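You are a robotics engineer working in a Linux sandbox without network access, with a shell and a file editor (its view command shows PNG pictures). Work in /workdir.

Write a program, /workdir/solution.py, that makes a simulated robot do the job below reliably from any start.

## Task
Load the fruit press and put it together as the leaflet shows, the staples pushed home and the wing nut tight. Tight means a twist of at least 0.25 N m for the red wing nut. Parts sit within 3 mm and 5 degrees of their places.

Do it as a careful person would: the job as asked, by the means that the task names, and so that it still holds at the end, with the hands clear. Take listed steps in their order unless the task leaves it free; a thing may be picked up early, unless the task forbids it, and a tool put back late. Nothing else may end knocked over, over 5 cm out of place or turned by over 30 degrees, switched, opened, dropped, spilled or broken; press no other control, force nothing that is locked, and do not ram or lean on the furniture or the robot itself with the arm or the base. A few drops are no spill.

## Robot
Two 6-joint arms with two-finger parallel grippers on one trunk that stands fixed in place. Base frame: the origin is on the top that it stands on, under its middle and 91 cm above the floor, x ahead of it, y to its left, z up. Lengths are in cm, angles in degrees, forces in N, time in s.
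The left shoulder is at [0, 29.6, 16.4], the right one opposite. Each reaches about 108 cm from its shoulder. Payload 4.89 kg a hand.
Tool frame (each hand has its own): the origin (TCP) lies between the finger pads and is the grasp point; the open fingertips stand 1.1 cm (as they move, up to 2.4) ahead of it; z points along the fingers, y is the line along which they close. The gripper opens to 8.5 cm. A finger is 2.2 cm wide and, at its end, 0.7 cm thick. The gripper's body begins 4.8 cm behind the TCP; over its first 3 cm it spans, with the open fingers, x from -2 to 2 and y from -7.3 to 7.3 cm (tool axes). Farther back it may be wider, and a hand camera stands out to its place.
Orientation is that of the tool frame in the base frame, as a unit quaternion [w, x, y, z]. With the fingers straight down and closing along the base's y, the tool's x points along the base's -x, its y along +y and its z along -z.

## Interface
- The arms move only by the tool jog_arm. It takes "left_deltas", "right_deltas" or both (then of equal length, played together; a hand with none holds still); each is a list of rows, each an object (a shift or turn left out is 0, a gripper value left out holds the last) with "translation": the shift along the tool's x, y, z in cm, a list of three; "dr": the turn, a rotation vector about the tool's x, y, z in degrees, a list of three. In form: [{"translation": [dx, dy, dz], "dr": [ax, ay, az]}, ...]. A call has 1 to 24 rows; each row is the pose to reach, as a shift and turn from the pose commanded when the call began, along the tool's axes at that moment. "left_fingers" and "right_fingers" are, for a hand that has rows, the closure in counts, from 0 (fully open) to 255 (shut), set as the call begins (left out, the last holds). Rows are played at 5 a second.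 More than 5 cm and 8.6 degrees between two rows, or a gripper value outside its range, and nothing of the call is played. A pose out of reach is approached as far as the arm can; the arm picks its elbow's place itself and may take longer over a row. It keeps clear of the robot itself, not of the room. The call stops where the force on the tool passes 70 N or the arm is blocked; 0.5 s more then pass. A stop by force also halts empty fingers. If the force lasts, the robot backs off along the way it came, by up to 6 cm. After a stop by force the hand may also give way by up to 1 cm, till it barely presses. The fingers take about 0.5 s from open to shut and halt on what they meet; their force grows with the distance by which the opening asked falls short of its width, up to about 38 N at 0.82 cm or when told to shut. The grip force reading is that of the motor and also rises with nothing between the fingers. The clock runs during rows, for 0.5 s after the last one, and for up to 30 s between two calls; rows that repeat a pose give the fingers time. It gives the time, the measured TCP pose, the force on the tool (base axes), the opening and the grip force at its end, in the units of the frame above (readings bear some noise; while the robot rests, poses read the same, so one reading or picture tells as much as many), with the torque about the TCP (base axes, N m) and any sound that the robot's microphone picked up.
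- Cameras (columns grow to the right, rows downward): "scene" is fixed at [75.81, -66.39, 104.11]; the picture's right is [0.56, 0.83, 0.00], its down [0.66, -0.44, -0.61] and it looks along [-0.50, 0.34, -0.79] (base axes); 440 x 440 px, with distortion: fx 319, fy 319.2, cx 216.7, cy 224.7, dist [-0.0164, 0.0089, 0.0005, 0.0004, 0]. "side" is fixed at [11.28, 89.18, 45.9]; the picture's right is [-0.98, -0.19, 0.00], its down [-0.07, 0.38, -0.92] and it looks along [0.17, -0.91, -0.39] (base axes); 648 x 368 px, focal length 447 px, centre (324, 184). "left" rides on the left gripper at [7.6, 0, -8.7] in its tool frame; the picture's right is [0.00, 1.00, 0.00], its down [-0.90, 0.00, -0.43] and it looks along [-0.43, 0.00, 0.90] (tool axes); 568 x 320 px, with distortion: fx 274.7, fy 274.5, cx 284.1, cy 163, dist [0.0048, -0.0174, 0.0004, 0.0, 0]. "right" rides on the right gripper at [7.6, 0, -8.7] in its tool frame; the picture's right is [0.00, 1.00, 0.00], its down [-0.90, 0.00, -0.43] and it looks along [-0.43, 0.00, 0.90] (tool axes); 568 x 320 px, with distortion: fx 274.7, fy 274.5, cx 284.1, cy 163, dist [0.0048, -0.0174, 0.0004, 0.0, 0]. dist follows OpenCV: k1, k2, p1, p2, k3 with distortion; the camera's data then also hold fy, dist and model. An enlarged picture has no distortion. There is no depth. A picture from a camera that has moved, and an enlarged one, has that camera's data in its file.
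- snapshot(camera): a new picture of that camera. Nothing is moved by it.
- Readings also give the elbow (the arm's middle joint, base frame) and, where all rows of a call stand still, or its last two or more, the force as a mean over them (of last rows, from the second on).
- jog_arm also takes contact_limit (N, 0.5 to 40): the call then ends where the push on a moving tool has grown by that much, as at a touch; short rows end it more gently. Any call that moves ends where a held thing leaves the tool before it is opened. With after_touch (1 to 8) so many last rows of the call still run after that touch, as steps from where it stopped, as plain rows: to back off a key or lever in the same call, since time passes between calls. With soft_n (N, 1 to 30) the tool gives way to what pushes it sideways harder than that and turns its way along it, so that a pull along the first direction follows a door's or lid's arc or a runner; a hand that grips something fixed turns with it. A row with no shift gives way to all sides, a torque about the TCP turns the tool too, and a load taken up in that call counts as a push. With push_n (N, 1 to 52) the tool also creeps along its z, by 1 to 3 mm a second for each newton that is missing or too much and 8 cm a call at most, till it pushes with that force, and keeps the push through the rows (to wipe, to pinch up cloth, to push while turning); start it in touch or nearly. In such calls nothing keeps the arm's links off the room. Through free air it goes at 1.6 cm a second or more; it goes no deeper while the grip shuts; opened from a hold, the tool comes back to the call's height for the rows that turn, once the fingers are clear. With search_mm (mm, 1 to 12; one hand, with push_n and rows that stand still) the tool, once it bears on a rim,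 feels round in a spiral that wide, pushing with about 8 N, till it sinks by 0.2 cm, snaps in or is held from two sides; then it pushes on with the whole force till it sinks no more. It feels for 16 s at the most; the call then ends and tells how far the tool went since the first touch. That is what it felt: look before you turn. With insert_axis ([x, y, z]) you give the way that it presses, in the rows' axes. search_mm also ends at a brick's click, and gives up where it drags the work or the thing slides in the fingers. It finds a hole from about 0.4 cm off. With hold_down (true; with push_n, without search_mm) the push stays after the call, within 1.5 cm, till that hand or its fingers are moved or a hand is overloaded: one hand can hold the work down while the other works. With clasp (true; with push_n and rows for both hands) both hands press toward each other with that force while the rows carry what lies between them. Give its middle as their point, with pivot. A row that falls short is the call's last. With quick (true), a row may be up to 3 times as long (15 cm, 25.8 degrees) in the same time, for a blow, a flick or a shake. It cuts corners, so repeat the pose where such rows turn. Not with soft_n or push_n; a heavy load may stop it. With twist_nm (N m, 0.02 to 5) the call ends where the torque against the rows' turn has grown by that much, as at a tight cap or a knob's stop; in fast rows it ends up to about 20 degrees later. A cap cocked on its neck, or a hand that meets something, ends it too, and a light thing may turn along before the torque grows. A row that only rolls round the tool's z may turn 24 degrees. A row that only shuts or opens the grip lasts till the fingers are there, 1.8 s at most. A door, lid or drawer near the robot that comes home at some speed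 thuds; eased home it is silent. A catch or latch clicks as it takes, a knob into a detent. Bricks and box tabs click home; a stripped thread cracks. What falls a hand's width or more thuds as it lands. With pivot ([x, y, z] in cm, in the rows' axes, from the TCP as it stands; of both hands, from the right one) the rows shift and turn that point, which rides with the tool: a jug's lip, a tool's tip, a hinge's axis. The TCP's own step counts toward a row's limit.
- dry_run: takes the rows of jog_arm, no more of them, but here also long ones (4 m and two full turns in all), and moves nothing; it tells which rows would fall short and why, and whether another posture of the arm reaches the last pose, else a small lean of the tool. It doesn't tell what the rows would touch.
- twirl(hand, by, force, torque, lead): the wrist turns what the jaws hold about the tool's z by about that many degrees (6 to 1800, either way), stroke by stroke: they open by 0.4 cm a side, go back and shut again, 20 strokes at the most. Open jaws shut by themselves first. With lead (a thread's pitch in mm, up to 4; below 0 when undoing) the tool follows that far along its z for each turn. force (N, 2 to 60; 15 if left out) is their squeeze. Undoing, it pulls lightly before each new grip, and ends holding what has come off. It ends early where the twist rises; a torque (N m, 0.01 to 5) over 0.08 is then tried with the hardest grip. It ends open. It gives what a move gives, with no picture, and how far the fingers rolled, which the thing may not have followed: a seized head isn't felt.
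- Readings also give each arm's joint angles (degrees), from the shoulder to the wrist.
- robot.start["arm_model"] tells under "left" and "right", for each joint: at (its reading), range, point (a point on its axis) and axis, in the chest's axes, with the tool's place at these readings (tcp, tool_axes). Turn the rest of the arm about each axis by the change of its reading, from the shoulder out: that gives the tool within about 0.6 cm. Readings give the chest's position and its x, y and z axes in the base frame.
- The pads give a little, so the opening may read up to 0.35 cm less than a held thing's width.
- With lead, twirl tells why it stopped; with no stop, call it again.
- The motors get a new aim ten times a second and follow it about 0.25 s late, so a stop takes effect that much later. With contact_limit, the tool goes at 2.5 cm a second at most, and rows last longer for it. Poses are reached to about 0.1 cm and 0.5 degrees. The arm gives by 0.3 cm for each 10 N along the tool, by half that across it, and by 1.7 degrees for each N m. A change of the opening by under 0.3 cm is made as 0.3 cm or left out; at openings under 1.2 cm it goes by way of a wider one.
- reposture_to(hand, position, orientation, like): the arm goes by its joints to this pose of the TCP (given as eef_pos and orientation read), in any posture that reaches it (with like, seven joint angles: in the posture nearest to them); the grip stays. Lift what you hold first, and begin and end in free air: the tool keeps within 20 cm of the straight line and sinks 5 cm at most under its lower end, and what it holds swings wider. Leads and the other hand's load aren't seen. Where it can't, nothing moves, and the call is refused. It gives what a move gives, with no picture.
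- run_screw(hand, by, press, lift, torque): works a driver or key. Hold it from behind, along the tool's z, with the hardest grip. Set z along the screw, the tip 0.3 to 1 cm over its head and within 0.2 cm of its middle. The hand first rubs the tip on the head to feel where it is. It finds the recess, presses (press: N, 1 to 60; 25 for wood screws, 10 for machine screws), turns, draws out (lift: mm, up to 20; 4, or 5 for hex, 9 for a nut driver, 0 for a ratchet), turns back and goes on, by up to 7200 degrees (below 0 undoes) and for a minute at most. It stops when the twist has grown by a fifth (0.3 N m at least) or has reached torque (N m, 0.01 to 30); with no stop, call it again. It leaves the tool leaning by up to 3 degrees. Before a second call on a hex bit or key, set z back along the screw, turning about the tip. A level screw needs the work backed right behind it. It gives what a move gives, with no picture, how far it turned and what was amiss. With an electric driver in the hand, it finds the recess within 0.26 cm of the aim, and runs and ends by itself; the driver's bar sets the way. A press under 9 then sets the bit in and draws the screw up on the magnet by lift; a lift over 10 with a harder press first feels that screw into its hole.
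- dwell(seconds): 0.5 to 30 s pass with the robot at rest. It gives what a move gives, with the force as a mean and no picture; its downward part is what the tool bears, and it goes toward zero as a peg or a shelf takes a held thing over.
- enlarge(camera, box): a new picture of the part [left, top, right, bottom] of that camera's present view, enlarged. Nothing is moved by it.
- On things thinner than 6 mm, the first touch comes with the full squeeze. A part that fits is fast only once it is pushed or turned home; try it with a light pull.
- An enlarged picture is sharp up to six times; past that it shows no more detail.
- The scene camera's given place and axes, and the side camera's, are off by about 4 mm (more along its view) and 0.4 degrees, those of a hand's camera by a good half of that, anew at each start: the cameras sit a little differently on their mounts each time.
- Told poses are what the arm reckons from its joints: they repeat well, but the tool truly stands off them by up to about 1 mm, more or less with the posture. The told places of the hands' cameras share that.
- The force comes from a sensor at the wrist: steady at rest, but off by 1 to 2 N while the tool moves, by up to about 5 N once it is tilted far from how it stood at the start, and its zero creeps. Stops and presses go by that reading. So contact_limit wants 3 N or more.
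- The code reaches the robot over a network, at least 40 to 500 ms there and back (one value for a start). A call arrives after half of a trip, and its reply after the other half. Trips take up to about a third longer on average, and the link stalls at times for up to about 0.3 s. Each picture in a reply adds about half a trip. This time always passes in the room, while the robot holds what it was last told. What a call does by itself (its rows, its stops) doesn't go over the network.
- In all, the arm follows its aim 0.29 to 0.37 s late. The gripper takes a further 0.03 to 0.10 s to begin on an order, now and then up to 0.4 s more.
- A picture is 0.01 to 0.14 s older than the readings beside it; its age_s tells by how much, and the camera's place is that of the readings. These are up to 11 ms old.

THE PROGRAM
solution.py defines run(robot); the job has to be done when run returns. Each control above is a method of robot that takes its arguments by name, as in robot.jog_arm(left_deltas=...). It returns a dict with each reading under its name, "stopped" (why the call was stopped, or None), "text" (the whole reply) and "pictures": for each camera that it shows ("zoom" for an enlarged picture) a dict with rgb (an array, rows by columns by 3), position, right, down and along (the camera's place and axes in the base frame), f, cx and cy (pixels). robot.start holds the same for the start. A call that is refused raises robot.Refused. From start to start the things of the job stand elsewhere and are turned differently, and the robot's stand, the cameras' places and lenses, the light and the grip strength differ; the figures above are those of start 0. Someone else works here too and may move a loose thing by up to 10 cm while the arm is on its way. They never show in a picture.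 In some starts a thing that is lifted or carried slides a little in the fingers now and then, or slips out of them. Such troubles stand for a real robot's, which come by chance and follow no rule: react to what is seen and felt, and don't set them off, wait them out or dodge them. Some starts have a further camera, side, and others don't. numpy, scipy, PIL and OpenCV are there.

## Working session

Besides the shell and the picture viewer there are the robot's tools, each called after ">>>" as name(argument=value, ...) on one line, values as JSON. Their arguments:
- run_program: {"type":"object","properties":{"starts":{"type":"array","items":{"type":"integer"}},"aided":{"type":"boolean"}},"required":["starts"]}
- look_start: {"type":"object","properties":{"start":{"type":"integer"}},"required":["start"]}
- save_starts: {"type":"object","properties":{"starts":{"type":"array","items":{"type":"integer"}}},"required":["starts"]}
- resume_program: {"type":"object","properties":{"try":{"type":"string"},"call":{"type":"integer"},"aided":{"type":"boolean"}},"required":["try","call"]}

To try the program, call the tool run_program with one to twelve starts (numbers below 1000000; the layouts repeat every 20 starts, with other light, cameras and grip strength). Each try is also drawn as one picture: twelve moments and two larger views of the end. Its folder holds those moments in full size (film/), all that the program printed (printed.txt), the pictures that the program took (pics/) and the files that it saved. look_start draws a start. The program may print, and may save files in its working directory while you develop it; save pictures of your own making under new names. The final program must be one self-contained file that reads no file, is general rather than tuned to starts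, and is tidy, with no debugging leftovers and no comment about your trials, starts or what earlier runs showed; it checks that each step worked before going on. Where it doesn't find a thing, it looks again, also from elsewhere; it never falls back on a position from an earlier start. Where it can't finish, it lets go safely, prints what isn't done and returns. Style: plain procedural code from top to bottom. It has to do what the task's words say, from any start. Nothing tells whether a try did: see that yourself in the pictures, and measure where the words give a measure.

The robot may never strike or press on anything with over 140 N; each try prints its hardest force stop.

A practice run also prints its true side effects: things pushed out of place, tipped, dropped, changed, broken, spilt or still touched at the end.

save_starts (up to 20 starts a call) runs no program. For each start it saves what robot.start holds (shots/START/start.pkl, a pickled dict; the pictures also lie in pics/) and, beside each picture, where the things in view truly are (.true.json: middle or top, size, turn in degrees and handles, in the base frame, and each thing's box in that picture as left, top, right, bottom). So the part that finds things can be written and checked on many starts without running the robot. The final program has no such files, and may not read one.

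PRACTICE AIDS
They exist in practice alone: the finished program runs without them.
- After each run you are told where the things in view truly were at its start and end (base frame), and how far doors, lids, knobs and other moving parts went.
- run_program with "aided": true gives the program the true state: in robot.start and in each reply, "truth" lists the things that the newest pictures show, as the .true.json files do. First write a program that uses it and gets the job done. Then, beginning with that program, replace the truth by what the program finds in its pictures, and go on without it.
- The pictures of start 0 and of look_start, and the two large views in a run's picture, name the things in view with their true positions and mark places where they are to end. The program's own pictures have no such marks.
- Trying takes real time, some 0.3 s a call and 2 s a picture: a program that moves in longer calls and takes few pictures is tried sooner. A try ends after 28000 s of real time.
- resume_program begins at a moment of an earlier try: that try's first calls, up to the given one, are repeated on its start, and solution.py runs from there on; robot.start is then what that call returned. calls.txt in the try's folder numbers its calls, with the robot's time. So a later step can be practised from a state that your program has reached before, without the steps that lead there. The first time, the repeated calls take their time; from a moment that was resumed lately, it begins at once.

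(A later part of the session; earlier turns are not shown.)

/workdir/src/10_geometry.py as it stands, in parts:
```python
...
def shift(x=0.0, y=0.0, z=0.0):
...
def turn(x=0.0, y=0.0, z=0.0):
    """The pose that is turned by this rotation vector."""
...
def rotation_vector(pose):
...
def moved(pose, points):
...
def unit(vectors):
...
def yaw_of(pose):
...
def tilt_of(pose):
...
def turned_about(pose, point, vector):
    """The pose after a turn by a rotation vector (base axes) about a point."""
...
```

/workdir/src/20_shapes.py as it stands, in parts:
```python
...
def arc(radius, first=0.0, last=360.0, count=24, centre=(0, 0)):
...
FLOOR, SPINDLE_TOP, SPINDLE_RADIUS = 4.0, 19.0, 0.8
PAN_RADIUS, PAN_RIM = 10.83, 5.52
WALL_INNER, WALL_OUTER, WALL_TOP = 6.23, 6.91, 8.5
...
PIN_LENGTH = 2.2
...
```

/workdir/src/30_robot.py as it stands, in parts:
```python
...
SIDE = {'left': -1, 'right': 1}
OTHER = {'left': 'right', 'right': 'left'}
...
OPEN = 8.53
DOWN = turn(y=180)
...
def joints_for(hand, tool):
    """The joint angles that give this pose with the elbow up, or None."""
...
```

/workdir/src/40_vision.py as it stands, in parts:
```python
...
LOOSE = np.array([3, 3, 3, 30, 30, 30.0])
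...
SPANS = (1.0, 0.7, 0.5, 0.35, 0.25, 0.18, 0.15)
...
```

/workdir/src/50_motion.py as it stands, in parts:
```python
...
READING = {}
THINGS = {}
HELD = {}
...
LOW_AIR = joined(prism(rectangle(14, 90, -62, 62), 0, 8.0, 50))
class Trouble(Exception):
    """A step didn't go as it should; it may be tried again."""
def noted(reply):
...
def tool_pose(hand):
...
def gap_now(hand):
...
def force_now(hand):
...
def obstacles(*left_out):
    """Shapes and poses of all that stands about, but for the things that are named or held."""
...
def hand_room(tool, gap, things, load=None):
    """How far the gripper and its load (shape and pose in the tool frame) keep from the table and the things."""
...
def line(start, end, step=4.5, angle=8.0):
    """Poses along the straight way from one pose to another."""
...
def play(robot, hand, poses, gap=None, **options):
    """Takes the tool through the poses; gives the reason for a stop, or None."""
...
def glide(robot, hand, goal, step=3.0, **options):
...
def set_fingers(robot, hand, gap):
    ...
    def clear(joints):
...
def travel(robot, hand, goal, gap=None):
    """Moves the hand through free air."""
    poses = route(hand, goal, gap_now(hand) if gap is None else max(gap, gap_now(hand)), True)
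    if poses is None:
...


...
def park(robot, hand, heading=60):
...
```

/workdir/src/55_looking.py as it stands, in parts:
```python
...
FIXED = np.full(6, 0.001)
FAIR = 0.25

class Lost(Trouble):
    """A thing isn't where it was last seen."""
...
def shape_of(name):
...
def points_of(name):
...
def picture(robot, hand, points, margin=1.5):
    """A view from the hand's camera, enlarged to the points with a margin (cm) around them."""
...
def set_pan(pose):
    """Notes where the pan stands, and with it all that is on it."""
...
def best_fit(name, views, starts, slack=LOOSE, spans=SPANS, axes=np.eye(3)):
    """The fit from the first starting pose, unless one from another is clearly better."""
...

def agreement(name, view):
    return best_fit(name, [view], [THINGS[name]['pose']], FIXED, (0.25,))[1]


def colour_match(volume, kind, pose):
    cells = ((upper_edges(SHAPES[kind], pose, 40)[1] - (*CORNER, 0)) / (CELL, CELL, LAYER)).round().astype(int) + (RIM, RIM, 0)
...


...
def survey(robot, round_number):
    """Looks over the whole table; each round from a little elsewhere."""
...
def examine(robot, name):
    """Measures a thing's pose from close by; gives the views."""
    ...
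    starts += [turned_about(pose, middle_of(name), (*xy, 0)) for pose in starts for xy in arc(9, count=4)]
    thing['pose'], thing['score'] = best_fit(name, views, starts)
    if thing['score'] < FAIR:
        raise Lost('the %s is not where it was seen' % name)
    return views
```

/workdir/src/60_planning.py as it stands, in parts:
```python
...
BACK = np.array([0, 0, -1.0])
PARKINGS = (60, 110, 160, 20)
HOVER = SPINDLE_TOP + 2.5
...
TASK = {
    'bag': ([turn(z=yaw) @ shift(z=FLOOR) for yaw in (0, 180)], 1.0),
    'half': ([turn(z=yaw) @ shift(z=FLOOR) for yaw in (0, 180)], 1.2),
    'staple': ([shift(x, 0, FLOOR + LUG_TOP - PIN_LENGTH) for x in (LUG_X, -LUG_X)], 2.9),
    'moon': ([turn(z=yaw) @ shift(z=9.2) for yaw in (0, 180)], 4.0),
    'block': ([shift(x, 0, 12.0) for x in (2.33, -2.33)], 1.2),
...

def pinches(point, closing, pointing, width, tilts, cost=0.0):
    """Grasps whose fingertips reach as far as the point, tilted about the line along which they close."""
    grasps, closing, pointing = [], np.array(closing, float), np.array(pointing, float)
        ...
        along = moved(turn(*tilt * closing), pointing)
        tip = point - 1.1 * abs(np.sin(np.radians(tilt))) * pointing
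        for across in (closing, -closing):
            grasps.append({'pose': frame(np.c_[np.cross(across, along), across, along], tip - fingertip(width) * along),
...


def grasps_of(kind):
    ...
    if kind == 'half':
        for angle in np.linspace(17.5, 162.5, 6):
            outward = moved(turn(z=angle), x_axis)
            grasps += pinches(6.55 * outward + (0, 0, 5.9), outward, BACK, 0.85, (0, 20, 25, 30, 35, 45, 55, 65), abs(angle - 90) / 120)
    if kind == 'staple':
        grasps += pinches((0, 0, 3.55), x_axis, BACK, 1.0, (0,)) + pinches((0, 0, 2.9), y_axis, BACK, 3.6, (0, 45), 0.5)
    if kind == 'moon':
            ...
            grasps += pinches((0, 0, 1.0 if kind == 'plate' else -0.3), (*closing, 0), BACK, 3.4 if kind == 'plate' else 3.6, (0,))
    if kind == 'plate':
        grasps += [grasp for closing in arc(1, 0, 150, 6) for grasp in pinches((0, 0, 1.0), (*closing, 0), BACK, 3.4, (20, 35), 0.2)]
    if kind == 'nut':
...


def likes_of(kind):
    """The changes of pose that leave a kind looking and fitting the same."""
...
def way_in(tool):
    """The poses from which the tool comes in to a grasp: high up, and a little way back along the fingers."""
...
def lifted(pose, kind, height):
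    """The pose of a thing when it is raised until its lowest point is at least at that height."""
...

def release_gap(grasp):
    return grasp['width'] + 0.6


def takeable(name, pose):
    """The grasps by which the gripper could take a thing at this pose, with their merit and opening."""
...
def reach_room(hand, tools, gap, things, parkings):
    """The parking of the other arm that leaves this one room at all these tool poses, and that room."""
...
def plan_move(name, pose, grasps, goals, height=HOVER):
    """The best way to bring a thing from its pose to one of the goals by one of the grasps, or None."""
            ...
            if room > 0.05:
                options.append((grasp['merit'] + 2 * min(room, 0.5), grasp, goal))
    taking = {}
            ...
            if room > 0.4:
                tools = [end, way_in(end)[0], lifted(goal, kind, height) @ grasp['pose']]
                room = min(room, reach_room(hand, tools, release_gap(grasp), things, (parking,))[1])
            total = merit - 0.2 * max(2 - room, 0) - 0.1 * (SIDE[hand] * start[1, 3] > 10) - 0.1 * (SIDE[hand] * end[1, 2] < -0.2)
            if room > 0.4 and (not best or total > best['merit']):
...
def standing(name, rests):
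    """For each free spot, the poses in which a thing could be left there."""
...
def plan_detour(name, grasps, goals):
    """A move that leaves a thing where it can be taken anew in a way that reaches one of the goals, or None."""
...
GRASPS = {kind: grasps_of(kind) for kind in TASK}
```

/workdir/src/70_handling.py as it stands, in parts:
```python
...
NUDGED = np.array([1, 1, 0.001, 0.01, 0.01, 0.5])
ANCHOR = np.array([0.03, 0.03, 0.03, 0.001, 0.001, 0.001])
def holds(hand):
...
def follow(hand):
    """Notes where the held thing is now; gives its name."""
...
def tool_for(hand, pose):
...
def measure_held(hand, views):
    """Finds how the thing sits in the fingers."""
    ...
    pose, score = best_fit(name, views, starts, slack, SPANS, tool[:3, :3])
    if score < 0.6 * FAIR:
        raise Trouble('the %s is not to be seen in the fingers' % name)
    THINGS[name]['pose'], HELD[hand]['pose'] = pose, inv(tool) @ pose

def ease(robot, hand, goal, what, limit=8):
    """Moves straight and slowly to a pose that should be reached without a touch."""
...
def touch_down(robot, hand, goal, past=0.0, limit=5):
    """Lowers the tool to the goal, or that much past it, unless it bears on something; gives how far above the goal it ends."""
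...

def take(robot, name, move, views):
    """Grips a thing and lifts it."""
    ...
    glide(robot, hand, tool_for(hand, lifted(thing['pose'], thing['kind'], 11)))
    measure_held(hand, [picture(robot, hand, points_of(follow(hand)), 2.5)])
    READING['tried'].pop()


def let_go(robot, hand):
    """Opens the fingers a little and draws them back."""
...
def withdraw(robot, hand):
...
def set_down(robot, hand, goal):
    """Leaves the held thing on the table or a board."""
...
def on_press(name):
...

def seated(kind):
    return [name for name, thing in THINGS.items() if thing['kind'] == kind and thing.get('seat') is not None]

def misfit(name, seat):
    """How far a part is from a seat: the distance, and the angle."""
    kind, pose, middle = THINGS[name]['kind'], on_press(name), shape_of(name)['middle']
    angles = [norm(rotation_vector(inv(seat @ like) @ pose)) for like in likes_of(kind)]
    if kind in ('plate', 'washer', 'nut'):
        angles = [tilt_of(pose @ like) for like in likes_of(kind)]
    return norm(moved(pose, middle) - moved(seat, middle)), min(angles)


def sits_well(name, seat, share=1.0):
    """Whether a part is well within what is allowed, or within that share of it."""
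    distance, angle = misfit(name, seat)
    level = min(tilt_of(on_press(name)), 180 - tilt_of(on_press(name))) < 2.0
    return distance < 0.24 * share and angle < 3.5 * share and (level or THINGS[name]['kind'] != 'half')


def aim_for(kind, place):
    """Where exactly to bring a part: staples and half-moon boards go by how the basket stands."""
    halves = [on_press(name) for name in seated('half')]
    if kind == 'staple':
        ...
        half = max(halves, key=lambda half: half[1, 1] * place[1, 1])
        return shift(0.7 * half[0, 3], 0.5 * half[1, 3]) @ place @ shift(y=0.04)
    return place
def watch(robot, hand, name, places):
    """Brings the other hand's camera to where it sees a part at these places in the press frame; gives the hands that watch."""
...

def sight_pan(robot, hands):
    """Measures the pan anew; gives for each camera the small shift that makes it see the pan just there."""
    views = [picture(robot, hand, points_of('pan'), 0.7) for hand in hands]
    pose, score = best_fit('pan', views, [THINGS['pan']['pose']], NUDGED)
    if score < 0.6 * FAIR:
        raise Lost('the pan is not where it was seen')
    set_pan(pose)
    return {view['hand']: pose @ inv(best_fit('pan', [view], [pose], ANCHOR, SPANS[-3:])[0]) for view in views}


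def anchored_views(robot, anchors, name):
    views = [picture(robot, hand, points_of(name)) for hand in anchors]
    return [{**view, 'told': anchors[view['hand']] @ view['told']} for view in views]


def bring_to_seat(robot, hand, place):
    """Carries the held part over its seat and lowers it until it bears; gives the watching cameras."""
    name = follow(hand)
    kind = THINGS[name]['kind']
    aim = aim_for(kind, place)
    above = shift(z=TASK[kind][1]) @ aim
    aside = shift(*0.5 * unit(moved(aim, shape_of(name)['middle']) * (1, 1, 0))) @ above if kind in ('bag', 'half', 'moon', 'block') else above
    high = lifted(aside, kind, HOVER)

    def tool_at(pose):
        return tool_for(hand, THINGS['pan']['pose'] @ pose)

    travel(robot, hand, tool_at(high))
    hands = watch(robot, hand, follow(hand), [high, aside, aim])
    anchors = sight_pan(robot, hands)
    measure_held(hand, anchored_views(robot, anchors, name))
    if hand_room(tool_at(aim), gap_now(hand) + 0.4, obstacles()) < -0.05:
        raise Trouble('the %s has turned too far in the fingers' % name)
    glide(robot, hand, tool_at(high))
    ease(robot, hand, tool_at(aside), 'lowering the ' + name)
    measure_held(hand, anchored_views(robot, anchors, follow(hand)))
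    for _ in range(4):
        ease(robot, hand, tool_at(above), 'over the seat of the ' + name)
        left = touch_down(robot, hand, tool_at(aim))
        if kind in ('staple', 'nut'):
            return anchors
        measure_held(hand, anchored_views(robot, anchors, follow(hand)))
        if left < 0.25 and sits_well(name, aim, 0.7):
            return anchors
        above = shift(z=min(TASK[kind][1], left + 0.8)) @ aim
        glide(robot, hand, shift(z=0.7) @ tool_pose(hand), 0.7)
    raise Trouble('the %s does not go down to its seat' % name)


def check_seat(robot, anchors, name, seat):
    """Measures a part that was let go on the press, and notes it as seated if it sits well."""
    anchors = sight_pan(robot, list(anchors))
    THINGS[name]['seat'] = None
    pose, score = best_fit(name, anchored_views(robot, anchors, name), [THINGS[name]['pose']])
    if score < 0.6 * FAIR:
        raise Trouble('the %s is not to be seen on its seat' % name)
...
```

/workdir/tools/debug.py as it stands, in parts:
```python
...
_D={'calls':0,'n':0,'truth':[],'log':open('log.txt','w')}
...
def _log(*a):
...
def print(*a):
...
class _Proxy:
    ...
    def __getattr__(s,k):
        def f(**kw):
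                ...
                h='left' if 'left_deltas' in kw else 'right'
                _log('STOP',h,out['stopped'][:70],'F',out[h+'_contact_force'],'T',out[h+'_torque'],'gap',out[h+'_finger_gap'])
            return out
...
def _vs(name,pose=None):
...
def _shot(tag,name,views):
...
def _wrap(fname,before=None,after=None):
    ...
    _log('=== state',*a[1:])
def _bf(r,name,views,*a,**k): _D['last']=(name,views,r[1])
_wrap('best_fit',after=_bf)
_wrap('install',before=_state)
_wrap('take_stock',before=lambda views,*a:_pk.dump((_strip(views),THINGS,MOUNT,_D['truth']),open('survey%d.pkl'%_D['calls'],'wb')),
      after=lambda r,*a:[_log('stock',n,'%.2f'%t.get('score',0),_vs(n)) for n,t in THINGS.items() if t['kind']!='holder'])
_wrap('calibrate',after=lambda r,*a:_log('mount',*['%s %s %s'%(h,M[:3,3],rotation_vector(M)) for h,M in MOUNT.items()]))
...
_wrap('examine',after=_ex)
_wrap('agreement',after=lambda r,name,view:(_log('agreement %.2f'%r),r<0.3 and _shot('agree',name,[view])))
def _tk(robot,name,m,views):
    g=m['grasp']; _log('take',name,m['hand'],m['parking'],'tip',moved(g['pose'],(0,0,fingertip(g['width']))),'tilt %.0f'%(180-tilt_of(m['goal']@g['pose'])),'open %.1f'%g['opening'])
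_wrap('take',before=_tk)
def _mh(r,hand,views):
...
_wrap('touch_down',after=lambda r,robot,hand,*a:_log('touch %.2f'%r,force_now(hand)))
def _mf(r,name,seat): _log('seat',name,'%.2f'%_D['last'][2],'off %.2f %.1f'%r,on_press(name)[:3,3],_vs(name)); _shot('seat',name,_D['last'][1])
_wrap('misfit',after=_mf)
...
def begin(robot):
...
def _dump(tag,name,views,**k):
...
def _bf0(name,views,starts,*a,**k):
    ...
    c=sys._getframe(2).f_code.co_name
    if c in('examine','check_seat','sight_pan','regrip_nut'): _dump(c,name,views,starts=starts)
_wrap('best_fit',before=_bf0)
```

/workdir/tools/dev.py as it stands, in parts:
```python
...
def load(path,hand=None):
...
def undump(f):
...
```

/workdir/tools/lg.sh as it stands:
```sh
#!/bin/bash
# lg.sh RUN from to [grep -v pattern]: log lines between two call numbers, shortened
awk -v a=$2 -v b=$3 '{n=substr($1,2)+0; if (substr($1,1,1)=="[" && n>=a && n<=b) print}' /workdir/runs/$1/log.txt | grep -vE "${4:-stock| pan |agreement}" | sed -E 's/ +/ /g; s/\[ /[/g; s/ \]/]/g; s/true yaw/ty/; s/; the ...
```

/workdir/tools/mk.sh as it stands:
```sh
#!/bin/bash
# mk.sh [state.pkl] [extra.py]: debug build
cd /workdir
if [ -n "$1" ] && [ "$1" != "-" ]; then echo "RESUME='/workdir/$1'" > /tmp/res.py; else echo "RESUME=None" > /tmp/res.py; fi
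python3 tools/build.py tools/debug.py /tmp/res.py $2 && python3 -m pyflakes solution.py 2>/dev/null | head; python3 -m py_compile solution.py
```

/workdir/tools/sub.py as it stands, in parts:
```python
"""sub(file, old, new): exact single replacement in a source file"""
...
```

```bash
cd /workdir && cat > /tmp/e3.py <<'EOF'
exec(open('/workdir/tools/sub.py').read())
sub('50_motion.py',"gap_now(hand) if gap is None else max(gap, gap_now(hand)), True)","gap or gap_now(hand), True)")
sub('55_looking.py',"FAIR = 0.25","FAIR, GOOD = 0.42, 0.6")
between('55_looking.py','def agreement(','def colour_match','''def searched_fit(name, views, starts):
    """The best fit from the starting poses or, where that is poor, from many others around them."""
    dice, middle = np.random.default_rng(0), shape_of(name)['middle']
    pose, score = best_fit(name, views, starts)
    for spread in (0.5, 1.0, 1.5):
        if score < GOOD:
            others = [shift(*dice.normal(size=3) * 1.2 * spread) @ turned_about(start, moved(start, middle), dice.normal(size=3) * 12 * spread)
                      for start in starts * 20]
            pose, score = best_fit(name, views, [pose] + others[:20])
    return pose, score


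''')
sub('55_looking.py',"thing['pose'], thing['score'] = best_fit(name, views, starts)\n    if thing['score'] < FAIR:\n        raise Lost('the %s is not where it was seen' % name)\n",
"pose, score = searched_fit(name, views, starts)\n    if score < FAIR:\n        raise Lost('the %s is not where it was seen' % name)\n    thing['pose'], thing['score'] = pose, score\n")
# ---- planning
sub('60_planning.py','''def pinches(point, closing, pointing, width, tilts, cost=0.0):
    """Grasps whose fingertips reach as far as the point, tilted about the line along which they close."""''','''def pinches(point, closing, pointing, width, tilts, cost=0.0, bite=0.0):
    """Grasps whose fingertips reach as far as the point, tilted about a line along which they close, that bite behind it."""''')
sub('60_planning.py',"tip = point - 1.1 * abs(np.sin(np.radians(tilt))) * pointing\n","tip = point - 1.1 * abs(np.sin(np.radians(tilt))) * pointing + bite * (along - (along @ pointing) * pointing)\n")
sub('60_planning.py',"""np.linspace(17.5, 162.5, 6):
            outward = moved(turn(z=angle), x_axis)
            grasps += pinches(6.55 * outward + (0, 0, 5.9), outward, BACK, 0.85, (0, 20, 25, 30, 35, 45, 55, 65), abs(angle - 90) / 120)""","""np.linspace(13.9, 166.1, 8):
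            outward = moved(turn(z=angle), x_axis)
            grasps += pinches(6.5 * outward + (0, 0, 5.9), outward, BACK, 0.8, (0, 20, 25, 30, 35, 45, 55, 65), abs(angle - 90) / 120, 1.3)""")
sub('60_planning.py',"pinches((0, 0, 3.55), x_axis, BACK, 1.0, (0,))","pinches((0, 0, 3.2), x_axis, BACK, 1.0, (0, 15, 30), 0, 0.7)")
sub('60_planning.py',"""    if kind == 'plate':
        grasps +=""","""    if kind == 'washer':
        grasps += [grasp for closing in arc(1, 0, 150, 6) for grasp in pinches((0, 0, 0.12), (*closing, 0), BACK, 3.6, (0,), 0.8)]
    if kind == 'plate':
        grasps +=""")
sub('60_planning.py',"options.append((grasp['merit'] + 2 * min(room, 0.5), grasp, goal))","options.append((grasp['merit'] + 1.5 * min(room, 0.5) + 0.5 * min(room, 1.1), grasp, goal))")
sub('60_planning.py',"""def release_gap(""",'''def entry(kind, tool):
    """The poses, from its seat, by which a part comes in when the tool holds it so: tight fits go in tipped, one side first."""
    if kind == 'half':
        tipped = turned_about(np.eye(4), (0, WALL_OUTER, 0), (-5.5, 0, 0))
        return [shift(0, -0.15, 1.2) @ tipped, shift(0, -0.15, 0.1) @ tipped, shift(0, 0.25, 0.1) @ tipped, shift(0, 0.25, 0.15)]
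    if kind == 'moon':
        side = -np.sign(tool[0, 2])
        return [shift(x * side, -0.04, z) @ turn(y=12 * side) for x, z in ((-0.35, 5.1), (-0.35, 3.8), (-0.05, 3.2), (0.03, 1.6))] + [shift(z=1.2)]
    return []


def release_gap(''')
sub('60_planning.py',"""lifted(goal, kind, height) @ grasp['pose']]
""","""lifted(goal, kind, height) @ grasp['pose']]
                tools += [goal @ step @ grasp['pose'] for step in entry(kind, grasp['pose'])[-2:-1]]
""")
sub('60_planning.py',"'moon': ([turn(z=yaw) @ shift(z=9.2) for yaw in (0, 180)], 4.0)","'moon': ([turn(z=yaw) @ shift(z=9.2) for yaw in (0, 180)], 4.6)")
# ---- handling
between('70_handling.py','def take(','def let_go','''def grip(robot, name, move, views):
    """Closes the fingers on a thing, and sees how they have it."""
    hand, grasp, thing = move['hand'], move['grasp'], THINGS[name]
    READING['tried'].append((thing['kind'], grasp['number']))
    park(robot, OTHER[hand], move['parking'])
    travel(robot, hand, way_in(thing['pose'] @ grasp['pose'])[0], grasp['opening'])
    view = picture(robot, hand, points_of(name))
    if best_fit(name, [view], [thing['pose']], 0.1 * LOOSE, SPANS[2:])[1] < 0.5 * thing['score']:
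        READING['tried'].pop()
        raise Lost('the %s has been moved' % name)
    thing['pose'] = best_fit(name, views + [view], [thing['pose']], spans=SPANS[3:])[0]
    tool = thing['pose'] @ grasp['pose']
    ease(robot, hand, way_in(tool)[1], 'above the ' + name)
    ease(robot, hand, tool, 'on its way to the ' + name)
    set_fingers(robot, hand, 0)
    HELD[hand] = {'name': name, 'grasp': grasp, 'pose': inv(tool_pose(hand)) @ thing['pose'], 'origin': thing['pose']}
    try:
        if abs(gap_now(hand) - grasp['width']) > 0.6:
            raise Trouble('the fingers did not close on the %s as they should' % name)
        look_at_held(robot, hand)
    except Trouble:
        del HELD[hand]
        set_fingers(robot, hand, grasp['opening'])
        raise
    READING['tried'].pop()


def raise_held(robot, hand):
    """Lifts the held thing clear of all around it."""
    name = follow(hand)
    pose, height = THINGS[name]['pose'], HOVER if over_press(name) else 11
    THINGS[name].pop('seat', None)
    ease(robot, hand, shift(z=3) @ tool_pose(hand), 'lifting the ' + name, 25)
    goal = tool_for(hand, lifted(pose, THINGS[name]['kind'], height))
    if goal[2, 3] > tool_pose(hand)[2, 3]:
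        glide(robot, hand, goal, 1.0 if over_press(name) else 3.0)
    look_at_held(robot, hand)


''')
sub('70_handling.py','''def ease(''','''def look_at_held(robot, hand):
    measure_held(hand, [picture(robot, hand, points_of(follow(hand)), 2.5)])


def ease(''')
sub('70_handling.py',"    measure_held(hand, [picture(robot, hand, points_of(follow(hand)), 2.5)])\n    touch_down","    look_at_held(robot, hand)\n    touch_down")
sub('70_handling.py',"    if score < 0.6 * FAIR:\n        raise Trouble('the %s is not to be seen in","    if score < 0.8 * FAIR:\n        raise Trouble('the %s is not to be seen in")
sub('70_handling.py','''def seated(''','''def over_press(name):
    return norm(points_of(name)[:, :2] - THINGS['pan']['pose'][:2, 3], axis=1).min() < PAN_RADIUS - 0.5


def seated(''')
between('70_handling.py','def misfit(','def aim_for','''def misfit(name, seat):
    """How far a part is from a seat: sideways, in height, and in angle."""
    kind, pose, middle = THINGS[name]['kind'], on_press(name), shape_of(name)['middle']
    angles = [norm(rotation_vector(inv(seat @ like) @ pose)) for like in likes_of(kind)]
    if kind in ('plate', 'washer', 'nut'):
        angles = [tilt_of(pose @ like) for like in likes_of(kind)]
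    way = moved(pose, middle) - moved(seat, middle)
    return norm(way[:2]), way[2], min(angles)


def sits_well(name, seat, share=1.0):
    """Whether a part is well within what is allowed, or within that share of it."""
    sideways, height, angle = misfit(name, seat)
    if THINGS[name]['kind'] == 'half' and (height > 0.2 or tilt_of(on_press(name)) > 2):
        return False
    return sideways < 0.24 * share and abs(height) < 0.35 and angle < 3.5 * share


''')
sub('70_handling.py',"return shift(0.7 * half[0, 3], 0.5 * half[1, 3]) @ place @ shift(y=0.04)","return shift(half[0, 3], 0.5 * half[1, 3]) @ place")
between('70_handling.py','def sight_pan(','def anchored_views','''def sight_pan(robot, hands):
    """Measures the pan and the basket anew; gives for each camera the small shift that makes it see the pan just there."""
    views = [picture(robot, hand, points_of('pan'), 0.7) for hand in hands]
    pose, score = best_fit('pan', views, [THINGS['pan']['pose']], NUDGED)
    if score < 0.6 * FAIR:
        raise Lost('the pan is not where it was seen')
    set_pan(pose)
    anchors = {view['hand']: pose @ inv(best_fit('pan', [view], [pose], ANCHOR, SPANS[-3:])[0]) for view in views}
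    views = [{**view, 'told': anchors[view['hand']] @ view['told']} for view in views]
    for name in seated('half'):
        THINGS[name]['pose'] = best_fit(name, views, [THINGS[name]['pose']], 0.1 * LOOSE, SPANS[3:])[0]
    return anchors


''')
between('70_handling.py','def bring_to_seat(',None,'''def bring_to_seat(robot, hand, place):
    """Carries the held part over its seat and lowers it there; gives the hands whose cameras watch."""
    name = follow(hand)
    kind = THINGS[name]['kind']
    outward = unit(moved(place, shape_of(name)['middle']) * (1, 1, 0)) * (kind in ('bag', 'half', 'moon', 'block'))
    aside = shift(*0.5 * outward + (0, 0, TASK[kind][1])) @ place
    high = lifted(aside, kind, HOVER)

    def tool_at(pose):
        return tool_for(hand, THINGS['pan']['pose'] @ pose)

    def measure():
        measure_held(hand, anchored_views(robot, anchors, follow(hand)))

    travel(robot, hand, tool_at(high))
    hands = watch(robot, hand, follow(hand), [high, aside, place])
    anchors = sight_pan(robot, hands)
    measure()
    if hand_room(tool_at(place), gap_now(hand) + 0.4, obstacles()) < -0.05:
        raise Trouble('the %s has turned too far in the fingers' % name)
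    glide(robot, hand, tool_at(high))
    ease(robot, hand, tool_at(aside), 'lowering the ' + name)
    anchors = sight_pan(robot, hands)
    measure()
    for offset in [(0, 0), (0, 0), *arc(0.15, count=4)]:
        aim = aim_for(kind, place)
        way = [shift(*offset) @ aim @ step for step in entry(kind, inv(HELD[hand]['pose']))] or [shift(*offset, TASK[kind][1]) @ aim]
        ease(robot, hand, tool_at(way[0]), 'over the seat of the ' + name)
        rows = [pose for a, b in zip(way, way[1:]) for pose in line(tool_at(a), tool_at(b), 0.25, 2)]
        if not play(robot, hand, rows, contact_limit=6):
            left = touch_down(robot, hand, tool_at(aim if rows or kind in ('bag', 'block') else shift(*offset) @ aim))
            if kind == 'nut' and left < 1.6 or kind == 'staple' and push_staple(robot, hand, tool_at(aim)):
                return hands
            measure()
            if kind not in ('nut', 'staple') and sits_well(name, aim, 0.7):
                return hands
        glide(robot, hand, shift(z=max(tool_at(way[0])[2, 3] - tool_pose(hand)[2, 3], 0.3)) @ tool_pose(hand), 0.7)
        measure()
    raise Trouble('the %s does not go down to its seat' % name)


def push_staple(robot, hand, goal):
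    """Pushes the held staple into the lugs, feeling for their holes if it bears on them; tells whether it went home."""
    if tool_pose(hand)[2, 3] > goal[2, 3] + PIN_LENGTH - 0.3:
        play(robot, hand, [tool_pose(hand)] * 3, push_n=10, search_mm=3, insert_axis=(-tool_pose(hand)[2, :3]).tolist())
        follow(hand)
    if tool_pose(hand)[2, 3] < goal[2, 3] + PIN_LENGTH - 0.3:
        glide(robot, hand, shift(z=goal[2, 3] - 0.7 - tool_pose(hand)[2, 3]) @ tool_pose(hand), 0.12, contact_limit=12)
    return tool_pose(hand)[2, 3] < goal[2, 3] + 0.25


def check_seat(robot, hands, name, seat):
    """Measures a part that was let go on the press, and notes it as seated if it sits well."""
    thing = THINGS[name]
    thing['seat'], place = None, TASK[thing['kind']][0][seat]
    views = anchored_views(robot, sight_pan(robot, hands), name)
    pose, score = searched_fit(name, views, [thing['pose']])
    if score < FAIR:
        raise Lost('the %s is not to be seen on its seat' % name)
    thing['pose'], thing['score'] = pose, score
    if not sits_well(name, place):
        raise Trouble('the %s does not sit well' % name)
    thing['seat'] = seat
''')
open('/workdir/src/80_job.py','w').write('''

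# ---------------------------------------------------------------- the wing nut

def turning_room(hand, tool):
    """How far the wrist can turn clockwise from this pose."""
    joints = joints_for(hand, tool)
    return -1.0 if joints is None or abs(joints[5]) > 168 else 168 - SIDE[hand] * joints[5]


def roll(robot, hand, angle, step, **options):
    """Turns the tool about its own axis; clockwise, seen from above, for an angle over 0."""
    count = int(np.ceil(abs(angle) / step))
    return play(robot, hand, [tool_pose(hand) @ turn(z=angle * (i + 1) / count) for i in range(count)], **options)


def twist_now(robot, hand):
    return noted(robot.dwell(seconds=0.5))[hand + '_torque'][2]


def on_spindle(name):
    return norm(on_press(name)[:2, 3]) < 0.3 and tilt_of(on_press(name)) < 6 and on_press(name)[2, 3] < SPINDLE_TOP - 0.2


def regrip_nut(robot, hand):
    """Lets go of the nut, turns the wrist back above its wings and takes it again; gives the twist that the free hand reads."""
    name, held = follow(hand), HELD.pop(hand)
    set_fingers(robot, hand, held['grasp']['width'] + 0.7)
    glide(robot, hand, shift(z=3.2) @ tool_pose(hand), 1.6)
    pose, score = best_fit(name, [picture(robot, hand, points_of(name))], [THINGS[name]['pose'] @ turn(z=yaw) for yaw in (0, 12, -12)],
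                           np.array([0.02, 0.02, 0.05, 0.01, 0.01, 20]))
    if score < 0.8 * FAIR:
        raise Trouble('the nut does not stand on the spindle as it was left')
    THINGS[name]['pose'] = shift(*THINGS['pan']['pose'][:2, 3], pose[2, 3]) @ turn(z=yaw_of(pose))
    grasp = max(GRASPS['nut'], key=lambda grasp: turning_room(hand, THINGS[name]['pose'] @ grasp['pose']))
    tool = THINGS[name]['pose'] @ grasp['pose']
    roll(robot, hand, turning_room(hand, tool_pose(hand)) - turning_room(hand, tool), 22)
    glide(robot, hand, shift(z=2.8) @ tool)
    ease(robot, hand, tool, 'on its way to the nut')
    free_twist = twist_now(robot, hand)
    set_fingers(robot, hand, 0)
    HELD[hand] = {**held, 'grasp': grasp, 'pose': inv(tool_pose(hand)) @ THINGS[name]['pose']}
    return free_twist


def screw_down(robot, hand):
    """Runs the nut down the spindle stroke by stroke, and tightens it."""
    name, free_twist = follow(hand), twist_now(robot, hand)
    THINGS[name]['seat'] = None
    for _ in range(18):
        stopped = roll(robot, hand, turning_room(hand, tool_pose(hand)), 8, push_n=5, twist_nm=0.15)
        _log('   stroke z %.2f' % on_press(follow(hand))[2, 3], force_now(hand), READING[hand + '_torque'], free_twist, 'gap %.2f' % gap_now(hand), READING.get('sound'))
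        while stopped and turning_room(hand, tool_pose(hand)) > 4 and on_press(follow(hand))[2, 3] < 17.6:
            twist = twist_now(robot, hand) - free_twist
            _log('    t %.2f' % twist, force_now(hand), '%.1f' % yaw_of(tool_pose(hand) @ DOWN), READING.get('sound'))
            if twist > 0.42:
                return
            roll(robot, hand, 3, 1)
        free_twist = regrip_nut(robot, hand)
    raise Trouble('the nut does not come tight')


# ---------------------------------------------------------------- the job

def install(robot, name):
    """Brings one part to a free seat of its kind."""
    kind = THINGS[name]['kind']
    free = [seat for seat in range(len(TASK[kind][0])) if seat not in [THINGS[other]['seat'] for other in seated(kind)]]
    places = [(seat, TASK[kind][0][seat] @ like) for seat in free for like in likes_of(kind)]
    for _ in range(3):
        views = examine(robot, name)
        goals, grasps = [THINGS['pan']['pose'] @ place for _, place in places], takeable(name, THINGS[name]['pose'])
        move = plan_move(name, THINGS[name]['pose'], grasps, goals)
        if move:
            break
        detour = plan_detour(name, grasps, goals)
        if not detour:
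            raise Trouble('there is no way to take the %s' % name)
        grip(robot, name, detour, views)
        raise_held(robot, detour['hand'])
        set_down(robot, detour['hand'], detour['goal'])
    else:
        raise Trouble('the %s cannot be taken so that it reaches its seat' % name)
    hand, (seat, place) = move['hand'], next(entry for entry, goal in zip(places, goals) if goal is move['goal'])
    grip(robot, name, move, views)
    hands = [hand]
    if kind != 'nut' or not on_spindle(name):
        raise_held(robot, hand)
        hands = bring_to_seat(robot, hand, place)
    if kind == 'nut':
        screw_down(robot, hand)
    let_go(robot, hand)
    check_seat(robot, hands, name, seat)


def put_aside(robot, hand):
    """Leaves the held thing where it was taken or at a free spot; the nut stays on the spindle."""
    name = follow(hand)
    if THINGS[name]['kind'] == 'nut' and on_spindle(name):
        return let_go(robot, hand)
    raise_held(robot, hand)
    origin, things = HELD[hand]['origin'], obstacles()
    goals = [origin] * (norm(origin[:2, 3] - THINGS['pan']['pose'][:2, 3]) > PAN_RADIUS)
    goals += [pose for poses in standing(name, likes_of(THINGS[name]['kind'])[:2]) for pose in poses]
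    for goal in goals:
        tool, gap = tool_for(hand, goal), release_gap(HELD[hand]['grasp'])
        if tool[2, 2] < -0.35 and hand_room(tool, gap, things) > 0:
            parking, room = reach_room(hand, [tool, way_in(tool)[0], shift(z=11) @ tool], gap, things, PARKINGS)
            if room > 0.2:
                park(robot, OTHER[hand], parking)
                return set_down(robot, hand, goal)
    raise Trouble('there is no place to put the %s down' % name)


def free_hands(robot):
    """Puts aside what is still held and takes both hands up and out."""
    for hand in SIDE:
        if holds(hand):
            put_aside(robot, hand)
        HELD.pop(hand, None)
        if hand_room(tool_pose(hand), gap_now(hand), obstacles() + [(LOW_AIR, np.eye(4))]) < 1.5:
            set_fingers(robot, hand, min(gap_now(hand) + 0.6, OPEN))
            withdraw(robot, hand)


def build(robot):
    """Works through the leaflet; gives the kind of part at which it had to give up, or None."""
    surveys, stale = READING.get('surveys', 0), 'pan' not in THINGS
    for kind, (seats, _) in TASK.items():
        troubles = 0
        while len(seated(kind)) < len(seats):
            try:
                free_hands(robot)
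                if stale:
                    surveys += 1
                    survey(robot, surveys - 1)
                    stale = False
                loose = [name for name, thing in THINGS.items() if thing['kind'] == kind and name not in seated(kind)]
                if not loose:
                    raise Lost('a %s is not to be seen' % kind)
                install(robot, max(loose, key=lambda name: ('seat' in THINGS[name], THINGS[name]['score'])))
            except Trouble as trouble:
                print(trouble)
                troubles += 1
                stale = stale or isinstance(trouble, Lost) or any(not holds(hand) for hand in HELD)
                if troubles > 3:
                    return kind
    return None


def run(robot):
    begin(robot)
    READING['tried'] = []
    undone = build(robot)
    print('left undone from the %s on' % undone if undone else 'the press is put together')
''')
sub('tools/debug.py',"_wrap('agreement',after=lambda r,name,view:(_log('agreement %.2f'%r),r<0.3 and _shot('agree',name,[view])))\n","")
sub('tools/debug.py',"_wrap('take',before=_tk)","_wrap('grip',before=_tk)")
sub('tools/debug.py',"'off %.2f %.1f'%r","'off %.2f %.2f %.1f'%r")
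sub('tools/debug.py',"    if c in('examine','check_seat','sight_pan','regrip_nut'): _dump(c,name,views,starts=starts)\n_wrap('best_fit',before=_bf0)","    if c in('examine','check_seat','regrip_nut','grip') or c=='sight_pan' and len(views)>1 and name=='pan': _dump(c,name,views,starts=starts)\n_wrap('best_fit',before=_bf0)\n_wrap('searched_fit',before=_bf0,after=lambda r,name,views,*a:r[1]<GOOD and _log('poor fit',name,'%.2f'%r[1],_vs(name,r[0])))\n_wrap('push_staple',after=lambda r,robot,hand,goal:_log('pushed',r,'%.2f'%(tool_pose(hand)-goal)[2,3],force_now(hand)))")
sub('tools/debug.py',"def _bf(r,name,views,*a,**k): _D['last']=(name,views,r[1])","def _bf(r,name,views,*a,**k):\n    _D['last']=(name,views,r[1])\n    import sys\n    c=sys._getframe(2).f_code.co_name\n    if c in('grip','regrip_nut') and len(views)==1: _log(c,'view %.2f'%r[1],_vs(name,r[0]))")
sub('tools/debug.py',"_log('STOP',h,out['stopped'][:70]","_log('STOP',h,out['stopped'].split(':',1)[-1][:45]")
EOF
python3 /tmp/e3.py && tools/mk.sh -
python3 - <<'EOF'
exec(open('/workdir/tools/dev.py').read())
T,H,M,R,c=pickle.load(open('runs/010_start20/state236.pkl','rb')); THINGS.update(T); READING['tried']=[]
for n in ('staple 1','staple 2'):
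    k=THINGS[n]['kind']; t=time.time()
    m=plan_move(n,THINGS[n]['pose'],takeable(n,THINGS[n]['pose']),[THINGS['pan']['pose']@s@l for s in TASK[k][0] for l in likes_of(k)])
    print(m['hand'],m['parking'],tilt_of(m['goal']@m['grasp']['pose']),m['grasp']['width'],time.time()-t)
EOF
```

```text
right 160 179.9978967224274 3.6 0.48607397079467773
left 60 135.00208489323975 3.6 0.36623287200927734
```

```bash
cd /workdir && python3 - <<'EOF'
exec(open('/workdir/tools/sub.py').read())
sub('60_planning.py',"pinches((0, 0, 3.2), x_axis, BACK, 1.0, (0, 15, 30), 0, 0.7) + pinches((0, 0, 2.9), y_axis, BACK, 3.6, (0, 45), 0.5)","pinches((0, 0, 3.55), x_axis, BACK, 1.0, (0, 15, 25), 0, 0.5) + pinches((0, 0, 2.9), y_axis, BACK, 3.6, (0, 20, 45), 0.9)")
exec(open('/workdir/tools/dev.py').read())
for f in ('runs/010_start20/state236.pkl',sorted(glob.glob('runs/010_start26/state2[89]*.pkl'))[0]):
  T,H,M,R,c=pickle.load(open(f,'rb')); THINGS.clear(); THINGS.update(T); READING['tried']=[]
  for n in ('staple 1','staple 2'):
    k=THINGS[n]['kind']; t=time.time()
    m=plan_move(n,THINGS[n]['pose'],takeable(n,THINGS[n]['pose']),[THINGS['pan']['pose']@s@l for s in TASK[k][0] for l in likes_of(k)])
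    print(m['hand'],m['parking'],tilt_of(m['goal']@m['grasp']['pose']),m['grasp']['width'],time.time()-t)
EOF
tools/mk.sh -
```

```text
left 60 179.9978967224274 1.0 0.4474806785583496
left 60 179.9978967224274 1.0 0.45439696311950684
right 160 155.0007876539934 1.0 0.6494290828704834Traceback (most recent call last):
  File "<stdin>", line 9, in <module>
TypeError: 'NoneType' object is not subscriptable
```

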